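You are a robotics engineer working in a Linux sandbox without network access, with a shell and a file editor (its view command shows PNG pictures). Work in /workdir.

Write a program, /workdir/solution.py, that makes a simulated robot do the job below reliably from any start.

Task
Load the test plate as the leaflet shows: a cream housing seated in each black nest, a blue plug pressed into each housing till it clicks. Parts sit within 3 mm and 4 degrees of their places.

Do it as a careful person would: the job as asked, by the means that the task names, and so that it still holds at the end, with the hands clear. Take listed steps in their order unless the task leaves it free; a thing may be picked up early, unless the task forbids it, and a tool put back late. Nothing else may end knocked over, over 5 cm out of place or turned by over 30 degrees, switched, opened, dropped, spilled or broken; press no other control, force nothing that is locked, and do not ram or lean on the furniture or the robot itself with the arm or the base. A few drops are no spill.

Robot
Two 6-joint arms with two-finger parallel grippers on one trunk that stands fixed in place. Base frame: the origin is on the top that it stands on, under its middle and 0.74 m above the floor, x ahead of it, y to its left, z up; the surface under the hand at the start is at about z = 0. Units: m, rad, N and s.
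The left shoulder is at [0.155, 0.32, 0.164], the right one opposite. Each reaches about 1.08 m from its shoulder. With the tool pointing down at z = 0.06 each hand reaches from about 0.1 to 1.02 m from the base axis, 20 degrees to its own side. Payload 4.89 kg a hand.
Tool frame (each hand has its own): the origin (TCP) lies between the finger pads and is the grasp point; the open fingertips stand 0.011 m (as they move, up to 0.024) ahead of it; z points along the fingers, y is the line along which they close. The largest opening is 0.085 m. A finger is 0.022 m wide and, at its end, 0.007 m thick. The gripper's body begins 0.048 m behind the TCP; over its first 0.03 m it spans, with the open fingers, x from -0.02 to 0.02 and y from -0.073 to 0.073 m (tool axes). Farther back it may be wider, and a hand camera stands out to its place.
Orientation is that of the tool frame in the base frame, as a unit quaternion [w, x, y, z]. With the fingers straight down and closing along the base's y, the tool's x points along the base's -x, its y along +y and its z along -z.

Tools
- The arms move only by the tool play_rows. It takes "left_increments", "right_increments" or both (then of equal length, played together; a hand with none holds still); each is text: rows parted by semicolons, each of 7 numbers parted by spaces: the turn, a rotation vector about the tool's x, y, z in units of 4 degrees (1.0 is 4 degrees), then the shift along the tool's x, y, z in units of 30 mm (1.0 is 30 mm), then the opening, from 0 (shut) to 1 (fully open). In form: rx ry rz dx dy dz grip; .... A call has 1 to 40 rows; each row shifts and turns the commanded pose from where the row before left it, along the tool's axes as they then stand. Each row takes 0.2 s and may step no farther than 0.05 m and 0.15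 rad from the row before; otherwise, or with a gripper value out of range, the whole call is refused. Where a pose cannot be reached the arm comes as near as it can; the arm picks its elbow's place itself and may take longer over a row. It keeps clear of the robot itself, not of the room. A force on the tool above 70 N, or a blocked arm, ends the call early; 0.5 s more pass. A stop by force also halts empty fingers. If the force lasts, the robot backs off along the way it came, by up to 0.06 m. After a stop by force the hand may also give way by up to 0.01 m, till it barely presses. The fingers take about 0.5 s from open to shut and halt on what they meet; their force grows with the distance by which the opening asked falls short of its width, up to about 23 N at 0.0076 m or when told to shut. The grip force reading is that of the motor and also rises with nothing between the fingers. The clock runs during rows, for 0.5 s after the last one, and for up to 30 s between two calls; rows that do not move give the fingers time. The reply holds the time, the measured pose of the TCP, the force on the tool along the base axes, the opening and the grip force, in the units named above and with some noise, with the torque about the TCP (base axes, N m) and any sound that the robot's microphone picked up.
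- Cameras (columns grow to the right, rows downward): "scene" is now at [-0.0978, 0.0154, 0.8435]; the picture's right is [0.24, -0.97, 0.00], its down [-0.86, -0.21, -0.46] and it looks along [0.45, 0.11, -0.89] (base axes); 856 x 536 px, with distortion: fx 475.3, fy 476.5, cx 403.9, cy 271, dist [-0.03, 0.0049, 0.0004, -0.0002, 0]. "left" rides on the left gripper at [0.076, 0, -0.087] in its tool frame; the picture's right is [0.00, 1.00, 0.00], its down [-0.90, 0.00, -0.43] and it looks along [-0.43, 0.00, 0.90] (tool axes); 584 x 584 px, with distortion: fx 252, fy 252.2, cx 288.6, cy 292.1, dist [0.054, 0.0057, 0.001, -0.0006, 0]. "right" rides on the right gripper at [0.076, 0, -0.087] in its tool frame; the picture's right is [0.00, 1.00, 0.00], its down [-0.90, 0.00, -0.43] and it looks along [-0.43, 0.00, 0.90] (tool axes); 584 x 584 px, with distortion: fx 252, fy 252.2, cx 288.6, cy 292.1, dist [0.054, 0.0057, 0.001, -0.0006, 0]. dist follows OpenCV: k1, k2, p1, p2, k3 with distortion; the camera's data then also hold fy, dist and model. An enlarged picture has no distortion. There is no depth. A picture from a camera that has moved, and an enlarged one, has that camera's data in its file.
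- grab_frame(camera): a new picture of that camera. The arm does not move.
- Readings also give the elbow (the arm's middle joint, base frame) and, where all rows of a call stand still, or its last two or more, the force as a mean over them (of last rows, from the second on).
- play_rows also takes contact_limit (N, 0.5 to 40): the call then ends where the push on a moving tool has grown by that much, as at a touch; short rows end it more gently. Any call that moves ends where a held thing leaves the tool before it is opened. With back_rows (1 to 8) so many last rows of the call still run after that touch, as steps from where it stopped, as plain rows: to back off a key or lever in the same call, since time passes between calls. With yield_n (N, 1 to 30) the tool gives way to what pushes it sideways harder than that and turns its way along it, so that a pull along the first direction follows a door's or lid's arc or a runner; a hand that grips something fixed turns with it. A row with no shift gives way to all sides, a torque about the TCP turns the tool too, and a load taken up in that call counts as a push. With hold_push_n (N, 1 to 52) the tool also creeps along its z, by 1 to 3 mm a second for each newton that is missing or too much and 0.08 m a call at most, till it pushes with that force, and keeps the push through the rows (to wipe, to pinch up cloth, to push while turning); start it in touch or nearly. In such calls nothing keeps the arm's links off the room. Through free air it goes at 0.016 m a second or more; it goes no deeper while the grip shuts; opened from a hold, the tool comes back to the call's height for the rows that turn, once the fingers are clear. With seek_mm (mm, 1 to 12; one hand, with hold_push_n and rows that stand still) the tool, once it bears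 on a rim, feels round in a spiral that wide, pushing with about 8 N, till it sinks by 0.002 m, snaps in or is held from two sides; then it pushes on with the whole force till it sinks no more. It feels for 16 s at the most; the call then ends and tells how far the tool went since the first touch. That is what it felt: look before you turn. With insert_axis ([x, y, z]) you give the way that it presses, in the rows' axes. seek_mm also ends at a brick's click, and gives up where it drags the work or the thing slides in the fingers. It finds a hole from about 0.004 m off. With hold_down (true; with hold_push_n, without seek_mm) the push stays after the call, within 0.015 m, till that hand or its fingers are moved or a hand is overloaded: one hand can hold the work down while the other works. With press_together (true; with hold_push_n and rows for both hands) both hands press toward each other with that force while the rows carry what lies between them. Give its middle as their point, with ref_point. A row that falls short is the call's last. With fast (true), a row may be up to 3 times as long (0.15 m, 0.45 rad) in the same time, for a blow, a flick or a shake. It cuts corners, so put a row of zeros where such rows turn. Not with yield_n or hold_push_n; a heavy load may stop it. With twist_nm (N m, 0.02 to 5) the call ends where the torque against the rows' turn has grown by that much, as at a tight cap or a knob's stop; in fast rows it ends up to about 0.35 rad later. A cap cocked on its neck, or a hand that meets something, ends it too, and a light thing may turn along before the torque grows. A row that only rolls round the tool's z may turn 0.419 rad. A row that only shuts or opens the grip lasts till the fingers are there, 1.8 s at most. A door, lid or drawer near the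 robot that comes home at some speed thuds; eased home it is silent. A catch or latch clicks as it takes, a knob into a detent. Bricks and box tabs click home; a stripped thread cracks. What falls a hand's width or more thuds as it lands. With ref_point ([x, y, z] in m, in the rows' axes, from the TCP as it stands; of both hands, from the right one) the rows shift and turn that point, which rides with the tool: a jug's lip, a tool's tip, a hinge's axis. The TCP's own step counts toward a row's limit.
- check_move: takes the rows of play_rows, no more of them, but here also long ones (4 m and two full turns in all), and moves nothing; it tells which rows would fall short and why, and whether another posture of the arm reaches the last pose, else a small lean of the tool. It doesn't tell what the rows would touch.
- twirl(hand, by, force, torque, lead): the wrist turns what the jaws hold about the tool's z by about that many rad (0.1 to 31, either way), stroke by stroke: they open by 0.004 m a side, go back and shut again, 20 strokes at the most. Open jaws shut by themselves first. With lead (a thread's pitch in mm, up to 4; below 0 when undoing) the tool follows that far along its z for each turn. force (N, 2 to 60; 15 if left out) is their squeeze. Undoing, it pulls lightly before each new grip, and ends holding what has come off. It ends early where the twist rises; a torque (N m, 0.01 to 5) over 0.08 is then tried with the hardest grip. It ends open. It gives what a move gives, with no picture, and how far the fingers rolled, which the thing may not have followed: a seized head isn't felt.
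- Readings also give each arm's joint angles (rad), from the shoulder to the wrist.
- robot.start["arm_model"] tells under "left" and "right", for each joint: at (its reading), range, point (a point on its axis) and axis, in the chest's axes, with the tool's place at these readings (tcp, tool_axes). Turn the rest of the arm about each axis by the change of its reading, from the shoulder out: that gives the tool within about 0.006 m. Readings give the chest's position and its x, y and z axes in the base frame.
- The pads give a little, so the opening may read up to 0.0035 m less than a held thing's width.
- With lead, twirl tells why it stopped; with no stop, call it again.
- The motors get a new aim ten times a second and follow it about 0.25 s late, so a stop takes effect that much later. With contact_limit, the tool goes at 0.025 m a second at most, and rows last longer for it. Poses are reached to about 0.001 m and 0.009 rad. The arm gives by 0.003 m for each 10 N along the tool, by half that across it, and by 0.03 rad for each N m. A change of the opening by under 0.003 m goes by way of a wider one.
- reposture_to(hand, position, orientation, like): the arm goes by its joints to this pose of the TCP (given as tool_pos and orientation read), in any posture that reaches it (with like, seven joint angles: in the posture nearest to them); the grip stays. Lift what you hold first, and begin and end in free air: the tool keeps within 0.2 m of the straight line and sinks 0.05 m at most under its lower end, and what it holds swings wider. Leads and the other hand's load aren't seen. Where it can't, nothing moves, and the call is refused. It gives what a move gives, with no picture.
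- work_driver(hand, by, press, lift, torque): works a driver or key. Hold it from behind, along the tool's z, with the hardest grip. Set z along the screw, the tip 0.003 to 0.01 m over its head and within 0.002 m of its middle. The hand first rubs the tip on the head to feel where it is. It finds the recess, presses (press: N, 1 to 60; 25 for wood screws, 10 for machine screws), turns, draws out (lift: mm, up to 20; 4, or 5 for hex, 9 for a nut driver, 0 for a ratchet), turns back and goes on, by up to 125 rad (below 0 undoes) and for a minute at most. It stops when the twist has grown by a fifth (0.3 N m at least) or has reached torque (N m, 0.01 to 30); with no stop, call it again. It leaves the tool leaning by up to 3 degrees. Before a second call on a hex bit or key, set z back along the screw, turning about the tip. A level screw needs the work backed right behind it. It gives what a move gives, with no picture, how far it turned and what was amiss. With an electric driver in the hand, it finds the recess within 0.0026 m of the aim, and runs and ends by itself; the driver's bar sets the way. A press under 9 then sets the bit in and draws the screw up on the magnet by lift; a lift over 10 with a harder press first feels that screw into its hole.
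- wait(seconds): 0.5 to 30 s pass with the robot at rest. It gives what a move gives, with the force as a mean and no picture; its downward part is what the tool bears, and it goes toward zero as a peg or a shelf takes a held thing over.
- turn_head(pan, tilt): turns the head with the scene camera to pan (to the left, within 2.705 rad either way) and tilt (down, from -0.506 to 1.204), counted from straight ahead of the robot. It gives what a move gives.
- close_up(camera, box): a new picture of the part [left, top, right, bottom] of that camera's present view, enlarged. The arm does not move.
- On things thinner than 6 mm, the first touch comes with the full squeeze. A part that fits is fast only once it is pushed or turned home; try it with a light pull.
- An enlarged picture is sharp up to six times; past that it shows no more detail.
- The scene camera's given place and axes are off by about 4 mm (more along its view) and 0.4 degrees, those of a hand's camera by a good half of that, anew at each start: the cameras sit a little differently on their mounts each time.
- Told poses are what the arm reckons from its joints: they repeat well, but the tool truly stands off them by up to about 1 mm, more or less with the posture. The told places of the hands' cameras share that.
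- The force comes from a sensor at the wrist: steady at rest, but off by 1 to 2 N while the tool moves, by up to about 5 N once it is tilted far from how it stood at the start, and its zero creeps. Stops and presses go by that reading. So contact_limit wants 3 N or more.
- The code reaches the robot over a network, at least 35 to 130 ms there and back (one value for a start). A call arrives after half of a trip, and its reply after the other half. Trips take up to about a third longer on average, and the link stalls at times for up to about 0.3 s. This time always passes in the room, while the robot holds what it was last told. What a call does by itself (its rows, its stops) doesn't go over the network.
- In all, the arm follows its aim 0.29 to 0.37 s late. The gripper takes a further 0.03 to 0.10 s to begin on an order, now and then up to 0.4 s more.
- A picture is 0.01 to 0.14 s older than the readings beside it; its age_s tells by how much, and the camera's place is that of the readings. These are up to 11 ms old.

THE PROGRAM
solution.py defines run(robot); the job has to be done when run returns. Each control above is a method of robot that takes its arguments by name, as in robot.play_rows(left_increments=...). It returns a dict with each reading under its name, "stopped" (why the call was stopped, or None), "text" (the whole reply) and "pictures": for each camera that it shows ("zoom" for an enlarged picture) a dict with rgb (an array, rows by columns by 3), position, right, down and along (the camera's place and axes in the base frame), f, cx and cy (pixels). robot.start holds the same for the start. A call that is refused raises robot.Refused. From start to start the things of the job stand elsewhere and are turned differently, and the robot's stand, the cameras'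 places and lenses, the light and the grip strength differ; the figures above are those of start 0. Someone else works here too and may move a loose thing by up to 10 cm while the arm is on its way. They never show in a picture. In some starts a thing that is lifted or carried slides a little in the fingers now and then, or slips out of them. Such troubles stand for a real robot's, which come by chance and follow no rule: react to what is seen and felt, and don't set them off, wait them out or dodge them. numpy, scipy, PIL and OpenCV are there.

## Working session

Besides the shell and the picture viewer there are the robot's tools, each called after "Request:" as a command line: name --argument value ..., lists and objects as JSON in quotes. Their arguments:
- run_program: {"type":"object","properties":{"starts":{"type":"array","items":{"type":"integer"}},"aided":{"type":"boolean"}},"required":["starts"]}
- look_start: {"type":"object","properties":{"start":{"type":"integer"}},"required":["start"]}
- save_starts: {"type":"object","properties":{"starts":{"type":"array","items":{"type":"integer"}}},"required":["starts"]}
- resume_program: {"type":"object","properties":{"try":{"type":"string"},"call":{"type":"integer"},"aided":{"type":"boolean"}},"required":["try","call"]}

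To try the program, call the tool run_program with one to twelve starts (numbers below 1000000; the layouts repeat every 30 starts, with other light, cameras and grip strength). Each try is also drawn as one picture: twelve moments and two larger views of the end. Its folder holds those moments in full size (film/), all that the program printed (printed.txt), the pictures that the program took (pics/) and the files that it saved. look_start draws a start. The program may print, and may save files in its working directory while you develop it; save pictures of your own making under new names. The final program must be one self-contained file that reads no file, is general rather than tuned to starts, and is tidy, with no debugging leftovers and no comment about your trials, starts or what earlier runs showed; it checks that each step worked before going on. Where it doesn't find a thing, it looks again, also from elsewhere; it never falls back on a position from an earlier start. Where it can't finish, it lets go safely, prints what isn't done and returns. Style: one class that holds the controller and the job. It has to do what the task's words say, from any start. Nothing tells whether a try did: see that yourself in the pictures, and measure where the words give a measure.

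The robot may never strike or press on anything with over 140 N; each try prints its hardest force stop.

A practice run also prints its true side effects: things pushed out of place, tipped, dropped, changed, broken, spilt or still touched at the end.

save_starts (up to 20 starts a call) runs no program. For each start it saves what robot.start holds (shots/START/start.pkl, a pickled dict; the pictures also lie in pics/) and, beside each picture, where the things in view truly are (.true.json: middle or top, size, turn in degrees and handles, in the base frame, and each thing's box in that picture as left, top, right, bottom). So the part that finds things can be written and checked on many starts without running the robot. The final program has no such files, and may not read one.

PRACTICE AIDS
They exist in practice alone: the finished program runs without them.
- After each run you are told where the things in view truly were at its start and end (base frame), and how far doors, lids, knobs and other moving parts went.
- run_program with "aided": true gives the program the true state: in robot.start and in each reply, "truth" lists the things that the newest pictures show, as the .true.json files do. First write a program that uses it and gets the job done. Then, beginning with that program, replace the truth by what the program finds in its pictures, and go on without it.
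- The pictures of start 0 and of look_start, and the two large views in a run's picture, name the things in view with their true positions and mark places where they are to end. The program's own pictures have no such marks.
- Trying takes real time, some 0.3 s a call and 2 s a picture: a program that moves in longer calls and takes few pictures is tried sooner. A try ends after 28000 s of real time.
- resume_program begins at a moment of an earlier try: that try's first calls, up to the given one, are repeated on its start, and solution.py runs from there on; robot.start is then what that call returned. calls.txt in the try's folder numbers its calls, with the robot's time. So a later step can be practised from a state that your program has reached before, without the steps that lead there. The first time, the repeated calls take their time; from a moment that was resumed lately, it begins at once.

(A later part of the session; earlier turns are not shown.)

```bash
cd /workdir/dev && cat p5_fit.py; wc final.py
```

```text
# ---------------------------------------------------------------- finding things

def best_of(pairs):
    """The pair (thing, score) with the highest score."""
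    return max(pairs, key=lambda pair: pair[1])


def better(known, other):
    """Of two pairs (thing, score), the known one unless the other scores clearly higher."""
    return other if other[1] > 1.15 * known[1] else known


def level_grid(low, high, cell, height):
    """Points of a level grid: rows along y, columns along x."""
    x, y = np.meshgrid(np.arange(low[0], high[0], cell), np.arange(low[1], high[1], cell))
    return np.dstack([x, y, np.full(x.shape, height)])


def colour_on(grid, view, colour):
    """The colour that a view shows at grid points (0 where hidden), and where it shows them."""
    pixels, depth = project(view, grid)
    clear = sample(view.clear, pixels) * (depth > 0.02)
    return sample(view.colours[colour], pixels) * clear, clear


def search(model, starts, views, colour, reach):
    """Slides the model's outline from each start pose over the views, level and up to reach.

    Gives for each start the best pose and its match (1 if perfect).
    """
    middles = np.array([place(T, model.middle) for T in starts])
    centre, size = middles.mean(0), length(model.size)
    cell, rim = min(size / 60, 5 * MM), 11
    half = int(0.7 * size / cell) + rim // 2
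    span = cell * (half + np.ceil(np.divide(reach, cell)) * np.ones(2))
    grid = level_grid(centre[:2] - span, centre[:2] + span + cell / 2, cell, centre[2])
    scores, seen = np.zeros((len(starts), *(np.array(grid.shape[:2]) - 2 * half)), np.float32), 0.0
    for view in views:
        shown, clear = colour_on(grid, view, colour)
        if clear.mean() < 0.1:
            continue
        seen += 1
        for score, T in zip(scores, starts):
            inside = np.zeros((2 * half + 1,) * 2, np.float32)
            for points in solids_of(model, T):
                cast = view.eye + (points - view.eye) * (view.eye[2] - centre[2]) / (view.eye[2] - points[:, 2:])
                fill(inside, (cast - centre)[:, :2] / cell + half, 1)
            ring = cv2.dilate(inside, np.ones((rim, rim))) - inside
            template = inside / max(inside.sum(), 1) - ring / max(ring.sum(), 1)
            score += cv2.matchTemplate(shown - clear / 2, template, cv2.TM_CCORR)
    found = []
    for score, T in zip(scores, starts):
        row, column = np.unravel_index(score.argmax(), score.shape)
        found.append((shift(*grid[row + half, column + half] - centre) @ T, score.max() / max(seen, 1)))
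    return found


def hidden(model, points, eye):
    """Which points lie behind the model, as seen from the eye (all in the model's frame)."""
    result = np.zeros(len(points), bool)
    for planes in model.planes:
        near = points @ planes[:, :3].T + planes[:, 3] + 0.25 * MM
        far = eye @ planes[:, :3].T + planes[:, 3] + 0.25 * MM
        with np.errstate(divide="ignore", invalid="ignore"):
            crossing = near / (near - far)
        enter = np.where(near > far, crossing, 0).max(1, initial=0)
        leave = np.where(near < far, crossing, 1).min(1, initial=1)
        result |= enter < leave
    return result


def visible_edges(model, T, view, outline_only):
    """Edge points that the view shows, each with the way across its edge (base frame)."""
    points, along, first, second, sharp = np.split(model.edges, (3, 6, 9, 12), axis=1)
    eye = place(inverse(T), view.eye)
    facing = [(normal * (eye - points)).sum(1) > 0 for normal in (first, second)]
    keep = np.flatnonzero((facing[0] != facing[1]) | (facing[0] & (sharp[:, 0] > outline_only)))
    across = np.cross(along[keep], unit(eye - points[keep]))
    pixels, _ = project(view, place(T, points[keep]))
    usable = (sample(view.clear, pixels[None])[0] > 0.99) & (length(across) > 0.25)
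    points, normals, across = points[keep[usable]], (first + second)[keep[usable]], unit(across[usable])
    across *= np.where((across * normals).sum(1) < 0, -1, 1)[:, None]
    seen = ~hidden(model, points, eye)
    if outline_only:
        seen[seen] = ~hidden(model, (points + 1.5 * MM * across)[seen], eye)
    return place(T, points[seen]), across[seen] @ T[:3, :3].T


def find_edges(model, T, view, reach, colour):
    """Searches across each visible edge of the model for the edge in the picture.

    With a colour, only the outline counts, where that colour ends. Gives the points, the ways
    across, how far off the picture's edges lie, how clear they are (0 to 1) and the pixel size.
    """
    points, across = visible_edges(model, T, view, colour is not None)
    if len(points) < 6:
        return points[:0], across[:0], *np.zeros((3, 0))
    pixel = project(view, points)[1] / view.focal[0]
    step = max(0.7 * np.median(pixel), reach / 16)
    count = int(reach / step) + 4
    offsets = np.arange(-count, count + 1) * step
    pixels, _ = project(view, points[:, None] + offsets[:, None] * across[:, None])
    if colour:
        slope = ndimage.gaussian_filter1d(sample(view.colours[colour], pixels), 1.2, axis=1, order=1)
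        strength = np.maximum(-slope, 0) / 0.12
    else:
        strength = length(ndimage.gaussian_filter1d(sample(view.tones, pixels), 1.0, axis=1, order=1)) / 0.035
    before, here, after = strength[:, :-2], strength[:, 1:-1], strength[:, 2:]
    clarity = here ** 2 / (1 + here ** 2) * ((here > before) & (here >= after))
    best = np.argmax(clarity * np.exp(-(offsets[1:-1] / max(reach, 2 * step)) ** 2), axis=1)
    before, here, after, clarity = (a[np.arange(len(best)), best] for a in (before, here, after, clarity))
    between = 0.5 * (before - after) / np.minimum(before - 2 * here + after, -1e-6)
    return points, across, offsets[1:-1][best] + step * np.clip(between, -1, 1), clarity, pixel


def fit(model, start, views, spread, reaches, colour=None, frame=np.eye(4)):
    """Moves the model from its start pose onto the edges in the views, once for each reach (mm).

    spread is the doubt about the start (three turns, three shifts, on the frame's axes). With a
    colour, the long reaches go by its outline. Gives the pose and the share of edges that agree.
    """
    T, agreement, axes = start, 0.0, frame[:3, :3]
    for reach in np.multiply(reaches, MM):
        points, across, offsets, clarity, pixel = map(np.concatenate, zip(
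            *(find_edges(model, T, view, reach, colour if reach > 4 * MM else None) for view in views)))
        if len(points) < 12:
            return T, 0.0
        middle = place(T, model.middle)
        effect = np.hstack([np.cross(points - middle, across) @ axes, across @ axes])
        moved = np.r_[rotation_of(T @ inverse(start)) @ axes, (middle - place(start, model.middle)) @ axes]
        stiffness = (max(reach, 2 * MM, 2 * np.median(pixel)) / np.asarray(spread)) ** 2
        change = np.zeros(6)
        for share in (1, 0.5, 0.33, 0.25, 0.25):
            error = (offsets - effect @ change) / np.maximum(reach * share, pixel / 2)
            weight = clarity / (1 + error ** 2) ** 2
            change = np.linalg.solve(effect.T * weight @ effect + np.diag(stiffness),
                                     effect.T * weight @ offsets - stiffness * moved)
        T = shift(*axes @ change[3:]) @ turn_about(middle, axes @ change[:3]) @ T
        error = (offsets - effect @ change) / np.maximum(max(reach / 2, 0.6 * MM), 0.7 * pixel)
        agreement = np.mean(np.minimum(2 * clarity, 1) * np.exp(-error ** 2))
    return T, agreement


WIDE = (12, 8, 5, 4, 3, 2, 2, 1.5, 1.2)
FINE = (4, 3, 2, 2, 1.5, 1.2, 1.2)


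def find_mount(view, tool):
    """Where a hand's camera truly sits in the tool frame, by the open fingers, and how clearly they show."""
    def pads_from(start):
        return fit(PADS, start, [view], (0.001,) * 3 + (0.004,) * 3, (4, 3, 2, 1.5, 1, 0.7))

    T, _ = best_of(pads_from(tool @ shift(*np.multiply(start, MM)))
                   for start in block((-4, 0, 4), (-4, 0, 4), range(-12, 13, 4)))
    T, agreement = best_of(pads_from(T @ shift(z=along * MM)) for along in (-3, -1.5, 0, 1.5, 3))
    return Record(eye=(view.eye - T[:3, 3]) @ tool[:3, :3], agreement=agreement)


def shown_share(model, T, view):
    """How much of the model lies in the clear part of the view."""
    pixels, depth = project(view, place(T, model.points))
    return np.mean(sample(view.clear, pixels[None])[0] * (depth > 0.02))


def best_views(model, T, views, count, colour="none"):
    """The views that show the model largest and most completely."""
    middle = place(T, model.middle)
    worth = [shown_share(model, T, uncovered(view, middle, colour)) ** 3
             * np.sqrt(view.focal[0]) / length(view.eye - middle) for view in views]
    return [views[k] for k in np.argsort(worth)[::-1][:count]]


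def lying(model, headings, *turns):
    """The model on the bench with its middle over the origin: in each turn, at so many headings."""
    rests = [shift(*-place(T, model.middle)[:2], -place(T, model.points)[:, 2].min()) @ T for T in turns]
    return [turn(z=k * 2 * np.pi / headings) @ T for T in rests for k in range(headings)]


LOOSE = (0.15, 0.15, 0.2, 0.02, 0.02, 0.008)


def colour_shares(kind, T, view):
    """How much shows the kind's colour inside the outline of a part at T, and in a rim round it."""
    inside = np.zeros_like(view.clear)
    for points in solids_of(kind.model, T):
        fill(inside, project(view, points)[0], 1)
    rim = min(int(0.09 * length(kind.model.size) * view.focal[0] / length(view.eye - T[:3, 3])), 60)
    shares = []
    for area in (inside, cv2.dilate(inside, np.ones((2 * rim + 1,) * 2)) - inside):
        area = area * view.clear
        telling = area * ~view.burnt if kind.colour == "cream" else area
        doubt = 0.1 * (area - telling).sum() + 1
        shares.append(((telling * view.colours[kind.colour]).sum() + doubt / 2) / (telling.sum() + doubt))
    return shares


def refit(kind, start, views):
    """The pose of a part that lies about at start, and its worth: how well its edges and colour fit (0 to 1)."""
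    model, middle = kind.model, place(start, kind.model.middle)
    plain = [uncovered(view, middle, kind.colour) for view in views]
    edged = [uncovered(view, middle) for view in views]
    outlined, _ = fit(model, start, plain, LOOSE, (16, 12, 8, 6, 5), kind.colour)
    T, agreement = best_of(fit(model, T, edged, LOOSE, (6, *FINE)) for T in (outlined, start))
    twins = [points.mean(0) for points, colours in views[0].things if kind.colour in colours]
    if any(length(twin - place(T, model.middle)) < 0.45 * model.size.min() for twin in twins):
        return T, 0.0
    shown = np.array([shown_share(model, T, view) for view in plain])
    inside, round_it = np.transpose([colour_shares(kind, T, view) for view in plain])
    return T, agreement * np.mean(shown * (inside - round_it)) / np.sqrt(max(shown.mean(), 0.4))


def polish(model, T, view, spread, frame):
    """Tries the fit from poses that look much like T, tipped about the frame's y, while one agrees better."""
    best = fit(model, T, [view], spread, FINE, None, frame)
    for _ in range(3):
        T, agreement = best
        middle, axis = place(T, model.middle), frame[:3, 1]
        ray = unit(middle - view.eye)
        starts = [shift(*MM * (along * ray + aside * np.cross(ray, axis))) @ turn_about(middle, tip * axis) @ T
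                  for along, aside, tip in block((-5, 0, 5), (0,), (-0.1, 0, 0.1)) + block((0,), (-4, 4), (0,))]
        best = best_of([best, *(fit(model, start, [view], spread, FINE, None, frame) for start in starts)])
        if best[1] < agreement + 0.02:
            break
    return best


GRIPPED = (0.02, 0.2, 0.02, 0.01, 0.002, 0.01)


def fit_in_hand(kind, start, view, tool):
    """The pose of a held part that may have slid and tipped between the pads, and how well it agrees."""
    model, middle, step = kind.model, place(start, kind.model.middle), kind.model.size[2] / 26
    starts = [shift(*tool[:3, :3] @ (x * step, 0, z * step)) @ turn_about(middle, tip * tool[:3, 1]) @ start
              for x, z, tip in block((-3, -1, 1, 3), (-1, 1, 3, 5, 7), (-0.16, 0, 0.16))]
    starts += [start, fit(model, start, [view], GRIPPED, WIDE, kind.colour, tool)[0]]
    fits = [fit(model, T, [view], GRIPPED, (6, 4, 3, 2, 1.5), None, tool) for T in starts]
    T, _ = best_of((T, agreement * np.sqrt(shown_share(model, T, view))) for T, agreement in fits)
    return polish(model, T, view, GRIPPED, tool)


def identify(kind, rests, spot, levels, views, reach, top=None):
    """The pose in which a part lies about a spot, in one of the rests on one of the levels, and its worth.

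    Poses are favoured in which the part's top points the way expected, if one is given.
    """
    def liking(pair):
        return pair[1] * (1 if top is None or pair[0][:3, 2] @ top > 0.9 else 0.85)

    views = best_views(kind.model, shift(*spot - kind.core * UP), views, 3, kind.colour)
    sight, found = spot - views[0].eye, []
    for level in levels:
        middle = spot + sight * (level + kind.core - spot[2]) / sight[2]
        plain = [uncovered(view, middle, kind.colour) for view in views]
        found += search(kind.model, shift(*middle[:2], level) @ rests, plain, kind.colour, reach)
    found.sort(key=liking, reverse=True)
    tried, results = [], [(found[0][0], 0.0)]
    for start, match in found:
        if match < max(0.13, 0.6 * found[0][1]) or len(tried) > 7 * len(levels) + len(rests) / 60:
            break
        if all(apart(start, other)[1] > 0.45 or abs(start - other)[2, 3] > 0.01 for other in tried):
            tried.append(start)
            results.append(refit(kind, start, views[:2]))
    return max(results, key=liking)


CELL = 4 * MM
BENCH = level_grid((-0.24, -0.5), (0.84, 1.12), CELL, 0.0)


def likely_spots(kind, views, allowed, level):
    """Allowed places on a level where the views agree on a patch of the kind's colour, each with its score."""
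    grid = BENCH + UP * (level + kind.core)
    shown, clear = np.sum([colour_on(grid, view, kind.colour) for view in views], 0)
    share = shown / (clear + 0.3)
    width = kind.model.size.min() / CELL
    score = ndimage.gaussian_filter(share, 0.25 * width) - ndimage.gaussian_filter(share, 2 * width)
    peaks = (score == ndimage.maximum_filter(score, int(1.5 * width))) & (score > 0.15) & allowed
    return list(zip(grid[peaks], score[peaks]))


LEVEL = (1e-4, 1e-4, 0.05, 0.01, 0.01, 1e-5)
SEATED = (1e-4, 1e-4, 0.03, 0.005, 0.005, 1e-5)


def find_plate(views):
    """The plate's pose and how well it fits, by its three black nests."""
    starts = [shift(0.35, 0.3) @ turn(z=yaw) for yaw in np.arange(-40, 41, 4) * DEGREE]
    start, match = best_of(search(NEST_TOPS, starts, views, "black", (0.3, 0.6)))
    views = best_views(PLATE, start, views, 2)
    starts = [start @ shift(x * MM) @ turn(z=yaw * DEGREE) for x in (-8, 0, 8) for yaw in (-4, 0, 4)]
    T, agreement = best_of(fit(PLATE, T, views, LEVEL, (10, 8, 6, 4, 3, 3, 2)) for T in starts)
    return T, agreement * (match > 0.15)


def find_leaflet(views, plate):
    """The pose of the leaflet behind the plate and how well it fits."""
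    starts = [shift(*plate[:2, 3] + (0.17, 0)) @ turn(z=yaw) for yaw in np.arange(-24, 25, 3) * DEGREE]
    start, _ = best_of(search(BOARD_FOOT, starts, views, "white", (0.11, 0.25)))
    views = best_views(BOARD, start, views, 4)
    return best_of(fit(BOARD, start @ shift(y=aside), views, (0.002, 0.002, 0.1, 0.02, 0.03, 0.001),
                       (30, 20, 12, 8, 5, 4), "white") for aside in np.arange(-3, 4) * 0.03)


 1959 12474 99928 final.py
```

```bash
cd /workdir && cp dev/final.py solution.py && cp dev/final.py dev/old/final_040.py && python -m pyflakes solution.py 2>&1 | head
```

```text
python3.13: No module named pyflakes
```

Request:
run_program --starts '[139,142,148,149,154,155,137,127,128,129,130,131]'

```text
start 139: the program ran to its end; ended at 399 s after 164 calls; force stops 0; side effects: none; picture: runs/040_start139/film.png
truly, at the start (base frame, m): valve housing middle [0.208, 0.702, 0.06], turned -91.0 degrees; valve housing middle [0.305, 0.7, 0.06], turned -91.0 degrees; valve housing middle [0.402, 0.698, 0.06], turned -91.0 degrees; test plug middle [0.33, 0.226, 0.015], turned -120.0 degrees; test plug middle [0.208, 0.27, 0.013], turned 77.0 degrees; test plug middle [0.492, 0.23, 0.013], turned -101.0 degrees; retaining cap middle [0.388, 0.027, 0.012], turned 90.0 degrees; diaphragm middle [0.388, -0.04, 0.012], turned 90.0 degrees; plunger middle [0.388, -0.12, 0.018], turned 90.0 degrees; leaflet middle [0.612, -0.285, 0.133], turned -90.0 degrees; retaining cap middle [0.318, 0.027, 0.012], turned 90.0 degrees; diaphragm middle [0.318, -0.04, 0.012], turned 90.0 degrees; diaphragm tray middle [0.318, -0.005, 0.005], turned -90.0 degrees; plunger holder middle [0.318, -0.12, 0.007], turned -90.0 degrees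; plug tray middle [0.328, 0.165, 0.006], turned -90.0 degrees; pocket tray middle [0.305, 0.698, 0.011], turned -91.0 degrees
truly, at the end (base frame, m): valve housing middle [0.333, 0.527, 0.083], turned 180.0 degrees; valve housing middle [0.333, 0.416, 0.083], turned -180.0 degrees; valve housing middle [0.333, 0.304, 0.083], turned 180.0 degrees; test plug middle [0.338, 0.527, 0.116], turned -30.0 degrees; test plug middle [0.338, 0.304, 0.116], turned 99.0 degrees; test plug middle [0.338, 0.416, 0.116], turned -56.0 degrees

start 142: the program ran to its end; ended at 435 s after 177 calls; force stops 0; side effects: none; picture: runs/040_start142/film.png
truly, at the start (base frame, m): valve housing middle [0.108, 0.637, 0.06], turned -81.0 degrees; valve housing middle [0.203, 0.652, 0.06], turned -81.0 degrees; valve housing middle [0.299, 0.667, 0.06], turned -81.0 degrees; test plug middle [0.405, 0.392, 0.013], turned -114.0 degrees; test plug middle [0.121, 0.139, 0.013], turned -38.0 degrees; leaflet middle [0.56, 0.382, 0.133], turned -94.0 degrees; retaining cap middle [0.338, -0.023, 0.012], turned 90.0 degrees; retaining cap middle [0.268, -0.023, 0.012], turned 90.0 degrees; plug tray middle [0.278, 0.115, 0.006], turned -90.0 degrees; diaphragm middle [0.338, -0.09, 0.012], turned 90.0 degrees; pocket tray middle [0.204, 0.65, 0.011], turned -81.0 degrees; diaphragm tray middle [0.268, -0.055, 0.005], turned -90.0 degrees; diaphragm middle [0.268, -0.09, 0.012], turned 90.0 degrees; retaining cap middle [0.198, -0.023, 0.012], turned 90.0 degrees; plunger middle [0.338, -0.17, 0.018], turned 90.0 degrees; diaphragm middle [0.198, -0.09, 0.012], turned 90.0 degrees
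truly, at the end (base frame, m): valve housing middle [0.284, 0.475, 0.083], turned -180.0 degrees; valve housing middle [0.284, 0.254, 0.083], turned -180.0 degrees; valve housing middle [0.283, 0.366, 0.083], turned 180.0 degrees; test plug middle [0.289, 0.475, 0.116], turned 178.0 degrees; test plug middle [0.289, 0.254, 0.116], turned -37.0 degrees; test plug middle [0.288, 0.366, 0.116], turned 75.0 degrees

start 148: the program ran to its end; ended at 508 s after 202 calls; force stops 0; side effects: none; picture: runs/040_start148/film.png
truly, at the start (base frame, m): valve housing middle [0.071, 0.723, 0.057], turned 170.0 degrees; valve housing middle [0.254, 0.796, 0.06], turned -92.0 degrees; valve housing middle [0.351, 0.793, 0.06], turned -92.0 degrees; test plug middle [0.449, 0.38, 0.013], turned -67.0 degrees; test plug middle [0.476, 0.518, 0.013], turned -166.0 degrees; pocket tray middle [0.254, 0.794, 0.011], turned -92.0 degrees; plunger middle [0.388, -0.02, 0.018], turned 90.0 degrees; diaphragm middle [0.388, 0.06, 0.012], turned 90.0 degrees; leaflet middle [0.612, -0.185, 0.133], turned -90.0 degrees; retaining cap middle [0.388, 0.127, 0.012], turned 90.0 degrees; plunger middle [0.318, -0.02, 0.018], turned 90.0 degrees; diaphragm middle [0.318, 0.06, 0.012], turned 90.0 degrees; plunger holder middle [0.318, -0.02, 0.007], turned -90.0 degrees; retaining cap middle [0.318, 0.127, 0.012], turned 90.0 degrees; diaphragm tray middle [0.318, 0.095, 0.005], turned -90.0 degrees; plunger middle [0.248, -0.02, 0.018], turned 90.0 degrees
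truly, at the end (base frame, m): valve housing middle [0.332, 0.626, 0.083], turned -180.0 degrees; valve housing middle [0.334, 0.515, 0.083], turned 180.0 degrees; valve housing middle [0.334, 0.405, 0.083], turned -180.0 degrees; test plug middle [0.339, 0.405, 0.116], turned -4.0 degrees; test plug middle [0.339, 0.515, 0.116], turned -89.0 degrees; test plug middle [0.337, 0.626, 0.116], turned -121.0 degrees
setback: the plug isn't held as it should be
setback: the hand doesn't get down to the plug

start 149: the program ran to its end; ended at 407 s after 188 calls; force stops 0; side effects: none; picture: runs/040_start149/film.png
truly, at the start (base frame, m): valve housing middle [0.141, 0.809, 0.057], turned -125.0 degrees; valve housing middle [0.327, 0.815, 0.06], turned -95.0 degrees; valve housing middle [0.424, 0.807, 0.06], turned -95.0 degrees; test plug middle [0.148, 0.518, 0.013], turned -99.0 degrees; test plug middle [0.528, 0.357, 0.013], turned -44.0 degrees; test plug middle [0.441, 0.489, 0.015], turned -68.0 degrees; plunger middle [0.388, -0.02, 0.018], turned 90.0 degrees; diaphragm middle [0.388, 0.06, 0.012], turned 90.0 degrees; plunger middle [0.318, -0.02, 0.018], turned 90.0 degrees; diaphragm middle [0.318, 0.06, 0.012], turned 90.0 degrees; retaining cap middle [0.388, 0.127, 0.012], turned 90.0 degrees; plunger holder middle [0.318, -0.02, 0.007], turned -90.0 degrees; retaining cap middle [0.318, 0.127, 0.012], turned 90.0 degrees; pocket tray middle [0.327, 0.813, 0.011], turned -95.0 degrees; diaphragm tray middle [0.318, 0.095, 0.005], turned -90.0 degrees; plunger middle [0.248, -0.02, 0.018], turned 90.0 degrees
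truly, at the end (base frame, m): valve housing middle [0.333, 0.625, 0.083], turned 180.0 degrees; valve housing middle [0.335, 0.515, 0.083], turned 180.0 degrees; valve housing middle [0.334, 0.405, 0.083], turned 180.0 degrees; test plug middle [0.339, 0.405, 0.116], turned -146.0 degrees; test plug middle [0.34, 0.515, 0.116], turned 45.0 degrees; test plug middle [0.338, 0.625, 0.116], turned -46.0 degrees

start 154: the program ran to its end; ended at 417 s after 168 calls; force stops 0; side effects: none; picture: runs/040_start154/film.png
truly, at the start (base frame, m): valve housing middle [0.048, 0.69, 0.057], turned -132.0 degrees; valve housing middle [0.229, 0.657, 0.06], turned -96.0 degrees; valve housing middle [0.326, 0.648, 0.06], turned -96.0 degrees; test plug middle [0.396, 0.245, 0.013], turned 67.0 degrees; test plug middle [0.492, 0.17, 0.013], turned 53.0 degrees; test plug middle [0.133, 0.26, 0.013], turned -57.0 degrees; retaining cap middle [0.338, -0.023, 0.012], turned 90.0 degrees; diaphragm middle [0.338, -0.09, 0.012], turned 90.0 degrees; retaining cap middle [0.268, -0.023, 0.012], turned 90.0 degrees; plunger middle [0.338, -0.17, 0.018], turned 90.0 degrees; plug tray middle [0.278, 0.115, 0.006], turned -90.0 degrees; diaphragm tray middle [0.268, -0.055, 0.005], turned -90.0 degrees; diaphragm middle [0.268, -0.09, 0.012], turned 90.0 degrees; leaflet middle [0.562, -0.335, 0.133], turned -90.0 degrees; pocket tray middle [0.229, 0.656, 0.011], turned -96.0 degrees
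truly, at the end (base frame, m): valve housing middle [0.283, 0.475, 0.083], turned 180.0 degrees; valve housing middle [0.284, 0.255, 0.083], turned -180.0 degrees; valve housing middle [0.285, 0.366, 0.083], turned 180.0 degrees; test plug middle [0.288, 0.475, 0.116], turned 45.0 degrees; test plug middle [0.29, 0.366, 0.116], turned 144.0 degrees; test plug middle [0.289, 0.255, 0.116], turned 11.0 degrees
setback: the housing can't be taken as planned

start 155: the program ran to its end; ended at 363 s after 159 calls; force stops 0; side effects: none; picture: runs/040_start155/film.png
truly, at the start (base frame, m): valve housing middle [0.226, 0.683, 0.06], turned -85.0 degrees; valve housing middle [0.322, 0.692, 0.06], turned -85.0 degrees; valve housing middle [0.419, 0.701, 0.06], turned -85.0 degrees; test plug middle [0.513, 0.162, 0.013], turned 78.0 degrees; test plug middle [0.204, 0.369, 0.013], turned 55.0 degrees; test plug middle [0.301, 0.103, 0.013], turned 16.0 degrees; retaining cap middle [0.388, 0.027, 0.012], turned 90.0 degrees; diaphragm middle [0.388, -0.04, 0.012], turned 90.0 degrees; pocket tray middle [0.322, 0.69, 0.011], turned -85.0 degrees; leaflet middle [0.618, 0.469, 0.133], turned -94.0 degrees; plunger middle [0.388, -0.12, 0.018], turned 90.0 degrees; leaflet middle [0.612, -0.285, 0.133], turned -90.0 degrees; retaining cap middle [0.318, 0.027, 0.012], turned 90.0 degrees; diaphragm middle [0.318, -0.04, 0.012], turned 90.0 degrees; diaphragm tray middle [0.318, -0.005, 0.005], turned -90.0 degrees; plunger middle [0.318, -0.12, 0.018], turned 90.0 degrees
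truly, at the end (base frame, m): valve housing middle [0.334, 0.525, 0.083], turned -180.0 degrees; valve housing middle [0.334, 0.414, 0.083], turned 180.0 degrees; valve housing middle [0.334, 0.305, 0.083], turned -180.0 degrees; test plug middle [0.339, 0.525, 0.116], turned 145.0 degrees; test plug middle [0.339, 0.305, 0.116], turned 54.0 degrees; test plug middle [0.339, 0.414, 0.116], turned 60.0 degrees

start 137: the program ran to its end; ended at 546 s after 235 calls; force stops 0; side effects: none; picture: runs/040_start137/film.png
truly, at the start (base frame, m): valve housing middle [0.168, 0.633, 0.057], turned 179.0 degrees; valve housing middle [0.348, 0.714, 0.06], turned -85.0 degrees; valve housing middle [0.444, 0.722, 0.06], turned -85.0 degrees; test plug middle [0.454, 0.393, 0.013], turned -10.0 degrees; test plug middle [0.099, 0.246, 0.013], turned -69.0 degrees; test plug middle [0.212, 0.419, 0.013], turned 19.0 degrees; retaining cap middle [0.388, 0.027, 0.012], turned 90.0 degrees; retaining cap middle [0.318, 0.027, 0.012], turned 90.0 degrees; diaphragm middle [0.388, -0.04, 0.012], turned 90.0 degrees; diaphragm middle [0.318, -0.04, 0.012], turned 90.0 degrees; diaphragm tray middle [0.318, -0.005, 0.005], turned -90.0 degrees; plunger middle [0.388, -0.12, 0.018], turned 90.0 degrees; retaining cap middle [0.248, 0.027, 0.012], turned 90.0 degrees; plunger middle [0.318, -0.12, 0.018], turned 90.0 degrees; diaphragm middle [0.248, -0.04, 0.012], turned 90.0 degrees; plunger holder middle [0.318, -0.12, 0.007], turned -90.0 degrees
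truly, at the end (base frame, m): valve housing middle [0.333, 0.415, 0.083], turned 180.0 degrees; valve housing middle [0.333, 0.525, 0.083], turned -180.0 degrees; valve housing middle [0.333, 0.305, 0.083], turned 180.0 degrees; test plug middle [0.338, 0.525, 0.116], turned 148.0 degrees; test plug middle [0.338, 0.305, 0.116], turned -139.0 degrees; test plug middle [0.338, 0.415, 0.116], turned 36.0 degrees
setback: the plug isn't held as it should be
setback: the plug has slipped out
setback: the plug has slipped out

start 127: the program ran to its end; ended at 374 s after 159 calls; force stops 0; side effects: none; picture: runs/040_start127/film.png
truly, at the start (base frame, m): valve housing middle [0.135, 0.212, 0.052], turned -82.0 degrees; valve housing middle [0.284, 0.426, 0.06], turned -87.0 degrees; valve housing middle [0.381, 0.431, 0.06], turned -87.0 degrees; test plug middle [0.4, -0.128, 0.017], turned 154.0 degrees; test plug middle [0.19, -0.093, 0.013], turned -42.0 degrees; test plug middle [0.162, 0.062, 0.013], turned -128.0 degrees; leaflet middle [0.568, 0.238, 0.133], turned -87.0 degrees; pocket tray middle [0.284, 0.424, 0.011], turned -87.0 degrees; plug tray middle [0.394, -0.127, 0.006], turned -63.0 degrees
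truly, at the end (base frame, m): valve housing middle [0.284, 0.225, 0.083], turned -180.0 degrees; valve housing middle [0.284, 0.116, 0.083], turned -180.0 degrees; valve housing middle [0.284, 0.004, 0.083], turned 180.0 degrees; test plug middle [0.289, 0.004, 0.116], turned 154.0 degrees; test plug middle [0.289, 0.116, 0.116], turned 3.0 degrees; test plug middle [0.289, 0.225, 0.116], turned -123.0 degrees

start 128: the program ran to its end; ended at 454 s after 194 calls; force stops 0; side effects: none; picture: runs/040_start128/film.png
truly, at the start (base frame, m): valve housing middle [0.187, 0.283, 0.056], turned -97.0 degrees; valve housing middle [0.335, 0.417, 0.06], turned -90.0 degrees; valve housing middle [0.432, 0.417, 0.06], turned -90.0 degrees; test plug middle [0.31, -0.13, 0.017], turned 110.0 degrees; test plug middle [0.141, 0.084, 0.013], turned 174.0 degrees; test plug middle [0.48, 0.125, 0.013], turned -27.0 degrees; leaflet middle [0.632, 0.15, 0.133], turned -90.0 degrees; pocket tray middle [0.335, 0.415, 0.011], turned -90.0 degrees; plug tray middle [0.345, -0.128, 0.006], turned -107.0 degrees
truly, at the end (base frame, m): valve housing middle [0.334, 0.226, 0.083], turned -180.0 degrees; valve housing middle [0.333, 0.115, 0.083], turned 180.0 degrees; valve housing middle [0.334, 0.006, 0.083], turned -180.0 degrees; test plug middle [0.339, 0.006, 0.116], turned 133.0 degrees; test plug middle [0.338, 0.115, 0.116], turned 151.0 degrees; test plug middle [0.339, 0.226, 0.116], turned 17.0 degrees
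setback: the housing has slipped out

start 129: the program ran to its end; ended at 361 s after 156 calls; force stops 0; side effects: none; picture: runs/040_start129/film.png
truly, at the start (base frame, m): valve housing middle [0.123, 0.26, 0.052], turned -105.0 degrees; valve housing middle [0.359, 0.408, 0.06], turned -88.0 degrees; valve housing middle [0.456, 0.411, 0.06], turned -88.0 degrees; test plug middle [0.213, 0.01, 0.013], turned -164.0 degrees; test plug middle [0.244, -0.069, 0.013], turned -140.0 degrees; test plug middle [0.443, 0.081, 0.013], turned -64.0 degrees; leaflet middle [0.612, -0.585, 0.133], turned -90.0 degrees; pocket tray middle [0.359, 0.407, 0.011], turned -88.0 degrees; retaining cap middle [0.388, -0.273, 0.012], turned 90.0 degrees; diaphragm middle [0.388, -0.34, 0.012], turned 90.0 degrees; plunger middle [0.388, -0.42, 0.018], turned 90.0 degrees; retaining cap middle [0.318, -0.273, 0.012], turned 90.0 degrees; diaphragm middle [0.318, -0.34, 0.012], turned 90.0 degrees; diaphragm tray middle [0.318, -0.305, 0.005], turned -90.0 degrees; plunger middle [0.318, -0.42, 0.018], turned 90.0 degrees; plug tray middle [0.328, -0.135, 0.006], turned -90.0 degrees
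truly, at the end (base frame, m): valve housing middle [0.334, 0.226, 0.083], turned 180.0 degrees; valve housing middle [0.333, 0.115, 0.083], turned 180.0 degrees; valve housing middle [0.333, 0.004, 0.083], turned -180.0 degrees; test plug middle [0.338, 0.004, 0.116], turned 170.0 degrees; test plug middle [0.339, 0.226, 0.116], turned -76.0 degrees; test plug middle [0.338, 0.115, 0.116], turned -64.0 degrees

start 130: the program ran to its end; ended at 375 s after 157 calls; force stops 0; side effects: none; picture: runs/040_start130/film.png
truly, at the start (base frame, m): valve housing middle [0.189, 0.332, 0.057], turned -139.0 degrees; valve housing middle [0.355, 0.419, 0.06], turned -89.0 degrees; valve housing middle [0.452, 0.421, 0.06], turned -89.0 degrees; test plug middle [0.077, 0.056, 0.013], turned -12.0 degrees; test plug middle [0.125, -0.117, 0.013], turned 8.0 degrees; test plug middle [0.332, -0.132, 0.017], turned -154.0 degrees; leaflet middle [0.599, 0.07, 0.133], turned -82.0 degrees; plug tray middle [0.349, -0.105, 0.006], turned -86.0 degrees; pocket tray middle [0.355, 0.418, 0.011], turned -89.0 degrees
truly, at the end (base frame, m): valve housing middle [0.336, 0.225, 0.083], turned 180.0 degrees; valve housing middle [0.334, 0.115, 0.083], turned -180.0 degrees; valve housing middle [0.335, 0.004, 0.083], turned 180.0 degrees; test plug middle [0.341, 0.225, 0.116], turned -35.0 degrees; test plug middle [0.339, 0.115, 0.116], turned 53.0 degrees; test plug middle [0.34, 0.004, 0.116], turned -135.0 degrees

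start 131: the program ran to its end; ended at 407 s after 167 calls; force stops 0; side effects: none; picture: runs/040_start131/film.png
truly, at the start (base frame, m): valve housing middle [0.166, 0.596, 0.052], turned -3.0 degrees; valve housing middle [0.342, 0.727, 0.06], turned -89.0 degrees; valve housing middle [0.439, 0.729, 0.06], turned -89.0 degrees; test plug middle [0.043, 0.304, 0.013], turned -173.0 degrees; test plug middle [0.169, 0.287, 0.013], turned -142.0 degrees; test plug middle [0.2, 0.135, 0.013], turned 154.0 degrees; retaining cap middle [0.388, 0.027, 0.012], turned 90.0 degrees; retaining cap middle [0.318, 0.027, 0.012], turned 90.0 degrees; diaphragm middle [0.388, -0.04, 0.012], turned 90.0 degrees; diaphragm tray middle [0.318, -0.005, 0.005], turned -90.0 degrees; diaphragm middle [0.318, -0.04, 0.012], turned 90.0 degrees; retaining cap middle [0.248, 0.027, 0.012], turned 90.0 degrees; plug tray middle [0.328, 0.165, 0.006], turned -90.0 degrees; plunger middle [0.388, -0.12, 0.018], turned 90.0 degrees; diaphragm middle [0.248, -0.04, 0.012], turned 90.0 degrees; plunger middle [0.318, -0.12, 0.018], turned 90.0 degrees
truly, at the end (base frame, m): valve housing middle [0.333, 0.526, 0.083], turned 180.0 degrees; valve housing middle [0.334, 0.415, 0.083], turned 180.0 degrees; valve housing middle [0.334, 0.304, 0.083], turned 180.0 degrees; test plug middle [0.339, 0.415, 0.116], turned 98.0 degrees; test plug middle [0.339, 0.304, 0.116], turned -165.0 degrees; test plug middle [0.338, 0.526, 0.116], turned -139.0 degrees
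setback: the hand doesn't get down to the plug
```

```bash
cd /workdir && ls runs/040_start130 runs/040_start130/film; cat runs/040_start130/printed.txt | head; tail -32 runs/040_start130/calls.txt | cut -c1-140; ls -d runs/03[5-9]* | tr '\n' ' '
```

```text
runs/040_start130:
calls.txt
film
film.png
pics
printed.txt
solution.py

runs/040_start130/film:
00_0s.png
01_23s.png
02_42s.png
03_80s.png
04_101s.png
05_131s.png
06_150s.png
07_196s.png
08_231s.png
09_276s.png
10_328s.png
11_375s.png
126 312.4 s play_rows
127 314.7 s play_rows
128 317.3 s play_rows
129 318.4 s wait
130 318.5 s grab_frame
131 320.5 s close_up
132 323.3 s play_rows
133 324.9 s play_rows
134 328.1 s play_rows
135 329.5 s play_rows
136 331.7 s play_rows
137 332.8 s wait
138 332.9 s grab_frame
139 338.9 s play_rows
140 340.3 s play_rows
141 346.1 s play_rows
142 347.2 s wait
143 347.4 s grab_frame
144 350.9 s play_rows
145 352.0 s wait
146 352.1 s grab_frame
147 355.7 s play_rows
148 356.8 s wait
149 357.0 s grab_frame
150 362.2 s play_rows
151 363.5 s play_rows
152 365.1 s play_rows
153 366.5 s play_rows
154 368.7 s play_rows
155 369.8 s wait
156 370.0 s grab_frame
157 374.6 s play_rows
runs/035_start114 runs/036_start100 runs/036_start104 runs/036_start110 runs/036_start97 runs/037_start115 runs/037_start116 runs/037_start117 runs/037_start118 runs/037_start119 runs/037_start120 runs/037_start121 runs/037_start122 runs/037_start123 runs/037_start124 runs/037_start125 runs/037_start126 runs/038_start119 runs/039_start105 runs/039_start108 runs/039_start109 runs/039_start112 
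```

View /workdir/runs/040_start130/film.png

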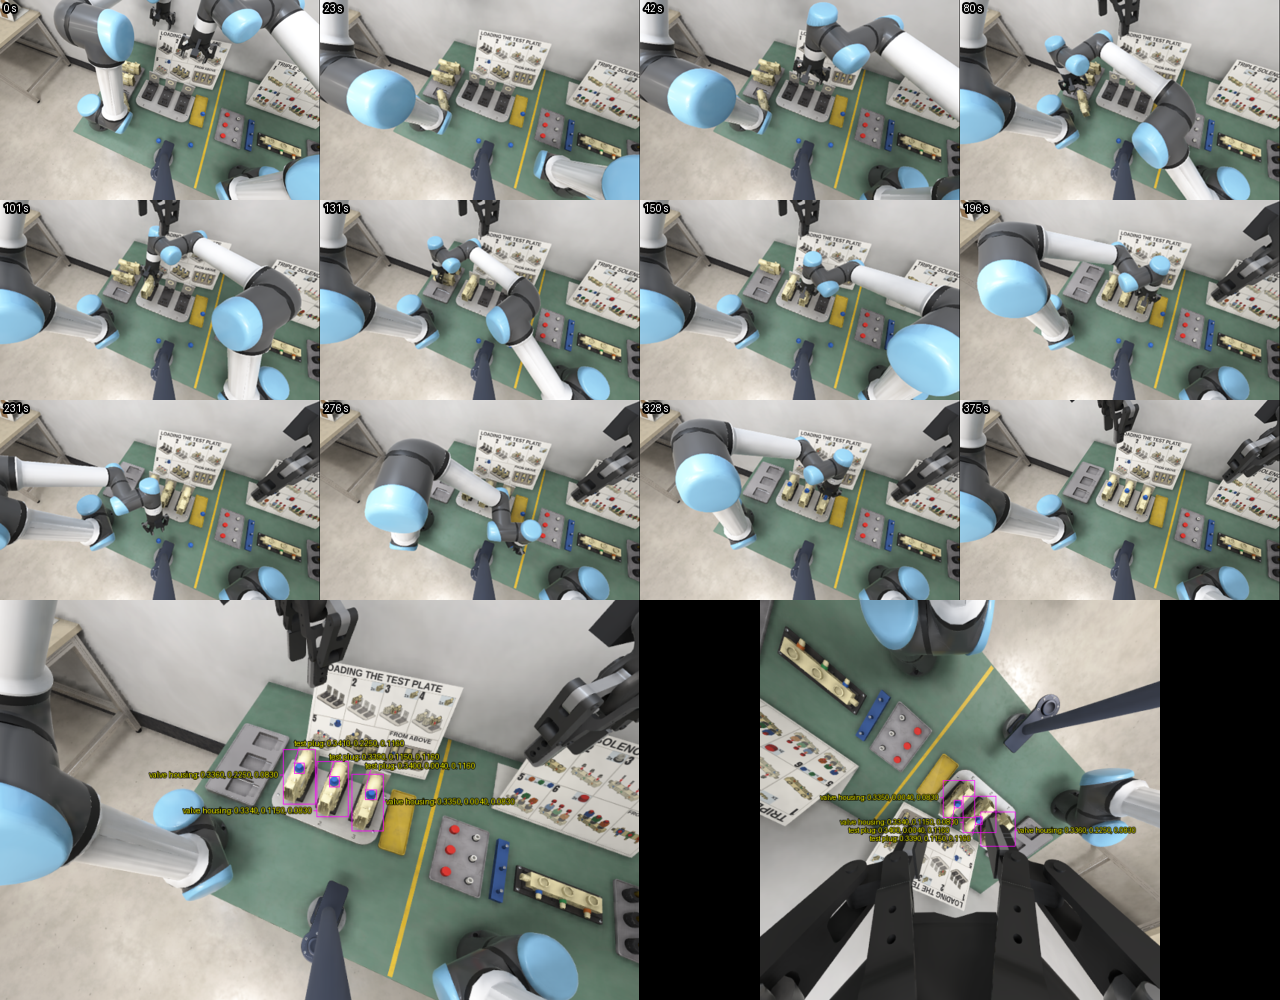

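```bash
cd /workdir && ls runs/040_start130/pics/*.png | xargs -n1 basename | tr '\n' ' '; cat runs/040_start130/pics/$(ls runs/040_start130/pics | grep json | tail -1); echo; grep -h INSPECT runs/03[5-9]*/notes.txt | sed 's/, /,/g' | cut -c1-150; grep -l "332.75\|leaflet" dev/*.py | head -30
```

```text
000_left.png 000_right.png 000_scene.png 008_left.png 012_left.png 014_scene.png 019_right.png 023_right.png 027_right.png 034_right.png 043_right.png 052_right.png 056_right.png 065_right.png 073_right.png 079_left.png 088_left.png 096_left.png 101_left.png 102_zoom.png 105_left.png 107_zoom.png 115_left.png 116_zoom.png 124_left.png 127_left.png 128_zoom.png 136_left.png 137_zoom.png 145_left.png 148_left.png 149_zoom.png 157_left.png 158_zoom.png 166_left.png 172_right.png 175_right.png 178_right.png 186_right.png {"position": [0.2638, -0.0015, 0.3076], "right": [-0.0797, 0.9969, 0.0023], "down": [0.9005, 0.0709, 0.4289], "along": [0.4275, 0.0363, -0.9033], "f": 252.0, "cx": 288.6, "cy": 292.1, "fy": 252.2, "dist": [0.054, 0.0057, 0.001, -0.0006, 0], "model": "radial", "age_s": 0.019}
[141 t326] INSPECT housing[333.9,223.7,83.2] y-179.5 t0.0 | err[-1.1,-0.3,0.2] y-179.0 t0 off [-1.5,1.4] 0.5 0.49
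[148 t338] INSPECT housing[333.2,225.6,83.2] y179.7 t0.0 | err[-0.8,-0.4,0.2] y-180.0 t0 off [-0.7,-0.2] -0.3 0.46
[151 t342] INSPECT housing[331.3,116.4,83.2] y-178.8 t0.0 | err[-0.7,0.4,0.2] y-179.0 t0 off [1.2,-1.2] 1.2 0.47
[158 t354] INSPECT housing[331.7,115.2,83.2] y-179.9 t0.0 | err[-1.3,0.2,0.2] y-180.0 t0 off [0.8,-0.2] 0.2 0.45
[161 t358] INSPECT housing[332.2,5.0,83.2] y-179.6 t0.0 | err[-0.8,0.0,0.2] y-179.0 t0 off [0.4,-0.3] 0.4 0.48
[160 t385] INSPECT housing[281.5,477.3,83.2] y-177.9 t0.0 | err[-0.5,0.3,0.2] y-178.0 t0 off [1.3,-1.5] 2.4 0.48
[167 t398] INSPECT housing[282.6,476.0,83.2] y-180.0 t0.0 | err[-0.4,0.0,0.2] y-180.0 t0 off [0.3,-0.2] 0.3 0.51
[171 t409] INSPECT housing[281.3,367.5,83.2] y-178.1 t0.0 | err[-0.7,-0.5,0.2] y-178.0 t0 off [1.7,-2.6] 1.8 0.51
[178 t422] INSPECT housing[283.0,364.7,83.2] y-179.6 t0.0 | err[-1.0,-0.3,0.2] y-180.0 t0 off [-0.6,-0.0] 0.3 0.52
[181 t426] INSPECT housing[281.7,251.7,83.2] y175.8 t0.0 | err[-1.3,-0.3,0.2] y176.0 t0 off [1.5,2.7] -4.3 0.53
[188 t440] INSPECT housing[282.2,253.4,83.2] y179.8 t0.0 | err[-0.8,-0.6,0.2] y180.0 t0 off [0.6,1.0] -0.3 0.52
[143 t343] INSPECT housing[333.6,178.1,83.2] y-177.3 t0.0 | err[-1.4,0.1,0.2] y-178.0 t0 off [-0.7,-2.3] 2.6 0.48
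[150 t356] INSPECT housing[332.3,176.1,83.2] y179.7 t0.0 | err[-0.7,0.1,0.2] y180.0 t0 off [0.6,-0.7] -0.4 0.5
[153 t360] INSPECT housing[333.6,65.4,83.2] y-177.7 t0.0 | err[-1.4,0.4,0.2] y-178.0 t0 off [-0.7,0.4] 2.3 0.49
[160 t374] INSPECT housing[332.8,66.1,83.2] y-179.9 t0.0 | err[-1.2,1.1,0.2] y-180.0 t0 off [0.4,-0.4] 0.1 0.49
[163 t378] INSPECT housing[331.7,-46.7,83.2] y174.7 t0.0 | err[-1.3,0.3,0.2] y175.0 t0 off [1.1,2.1] -5.3 0.48
[170 t393] INSPECT housing[333.1,-43.1,83.2] y179.7 t0.0 | err[-0.9,0.9,0.2] y180.0 t0 off [-0.1,-1.2] -0.2 0.48
[161 t386] INSPECT housing[281.9,226.4,83.2] y-177.2 t0.0 | err[-1.1,-0.6,0.2] y-177.0 t0 off [0.1,-1.4] 2.8 0.47
[168 t400] INSPECT housing[281.4,224.1,83.2] y-179.6 t0.0 | err[-1.6,0.1,0.2] y-180.0 t0 off [0.6,1.0] 0.3 0.51
[171 t404] INSPECT housing[282.5,115.6,83.2] y-176.5 t0.0 | err[-1.5,-0.4,0.2] y-176.0 t0 off [-0.0,-0.6] 3.5 0.49
[178 t418] INSPECT housing[282.7,114.6,83.2] y179.9 t0.0 | err[-1.3,-0.4,0.2] y-180.0 t0 off [-0.5,0.5] 0.0 0.51
[181 t422] INSPECT housing[281.8,3.8,83.2] y179.7 t0.0 | err[-1.2,-0.2,0.2] y180.0 t0 off [0.5,0.9] -0.2 0.55
[159 t372] INSPECT housing[331.7,624.0,83.2] y179.8 t0.0 | err[-1.3,-0.0,0.2] y180.0 t0 off [0.9,0.4] -0.4 0.48
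[162 t376] INSPECT housing[332.6,514.0,83.2] y180.0 t0.0 | err[-1.4,-1.0,0.2] y180.0 t0 off [0.2,0.1] -0.1 0.53
[165 t380] INSPECT housing[332.5,403.9,83.2] y-179.9 t0.0 | err[-0.5,-0.1,0.2] y-180.0 t0 off [0.5,-0.0] -0.1 0.54
[256 t729] INSPECT housing[285.6,474.1,83.2] y-180.0 t0.0 | err[0.6,-0.9,0.2] y180.0 t0 off [-1.9,0.4] 0.0 0.47
[263 t741] INSPECT housing[283.0,473.5,83.2] y179.6 t0.0 | err[-0.0,-0.5,0.2] y180.0 t0 off [0.4,0.8] -0.4 0.49
[267 t754] INSPECT housing[281.6,365.4,83.2] y-179.8 t0.0 | err[-0.4,0.4,0.2] y-180.0 t0 off [1.9,0.1] 0.4 0.48
[274 t766] INSPECT housing[283.1,365.8,83.2] y-179.8 t0.0 | err[0.1,-0.2,0.2] y-180.0 t0 off [0.4,-0.4] 0.4 0.49
[277 t775] INSPECT housing[286.9,252.0,83.2] y179.5 t0.0 | err[1.9,-2.0,0.2] y180.0 t0 off [-2.0,0.4] -0.3 0.47
[284 t788] INSPECT housing[287.1,252.1,83.2] y179.5 t0.0 | err[2.1,-0.9,0.2] y180.0 t0 off [-2.5,0.7] -0.3 0.48
[291 t800] INSPECT housing[282.5,252.7,83.2] y179.6 t0.0 | err[0.5,-1.3,0.2] y180.0 t0 off [2.6,0.3] -0.7 0.47
[376 t1054] INSPECT housing[332.1,225.8,83.2] y179.9 t0.0 | err[-0.9,-0.2,0.2] y-180.0 t0 off [-0.1,-0.7] 0.1 0.48
[379 t1058] INSPECT housing[334.3,113.7,83.2] y179.7 t0.0 | err[-0.7,-0.3,0.2] y180.0 t0 off [-2.3,1.2] -0.1 0.47
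[386 t1071] INSPECT housing[332.1,114.5,83.2] y179.8 t0.0 | err[-0.9,-0.5,0.2] y180.0 t0 off [-0.1,-0.0] 0.1 0.44
[389 t1075] INSPECT housing[329.7,4.4,83.2] y179.8 t0.0 | err[-2.3,0.4,0.2] y180.0 t0 off [1.9,0.1] 0.0 0.45
[396 t1087] INSPECT housing[332.3,5.0,83.2] y179.8 t0.0 | err[-1.7,-0.0,0.2] y180.0 t0 off [-0.6,-0.4] 0.1 0.5
[224 t597] INSPECT housing[284.6,474.7,83.2] y179.8 t0.0 | err[-0.4,-0.3,0.2] y180.0 t0 off [-2.0,0.3] -0.2 0.49
[231 t609] INSPECT housing[282.6,475.1,83.2] y179.7 t0.0 | err[-0.4,0.1,0.2] y180.0 t0 off [0.2,0.1] -0.2 0.48
[234 t613] INSPECT housing[282.9,366.0,83.2] y179.7 t0.0 | err[-1.1,-0.0,0.2] y180.0 t0 off [-0.2,-0.8] -0.2 0.5
[237 t617] INSPECT housing[281.3,253.5,83.2] y-179.9 t0.0 | err[-0.7,-0.5,0.2] y-180.0 t0 off [1.3,0.9] 0.2 0.5
[244 t629] INSPECT housing[281.5,254.3,83.2] y179.6 t0.0 | err[-1.5,0.3,0.2] y180.0 t0 off [1.3,0.2] -0.3 0.51
dev/core.py
dev/e43.py
dev/final.py
dev/ib.py
dev/lay.py
dev/mkb.py
dev/mkst.py
dev/p5_fit.py
dev/p7_plan.py
dev/p9_job.py
dev/t2.py
dev/tap.py
dev/v3.py
dev/v4.py
dev/w13.py
dev/w5.py
```

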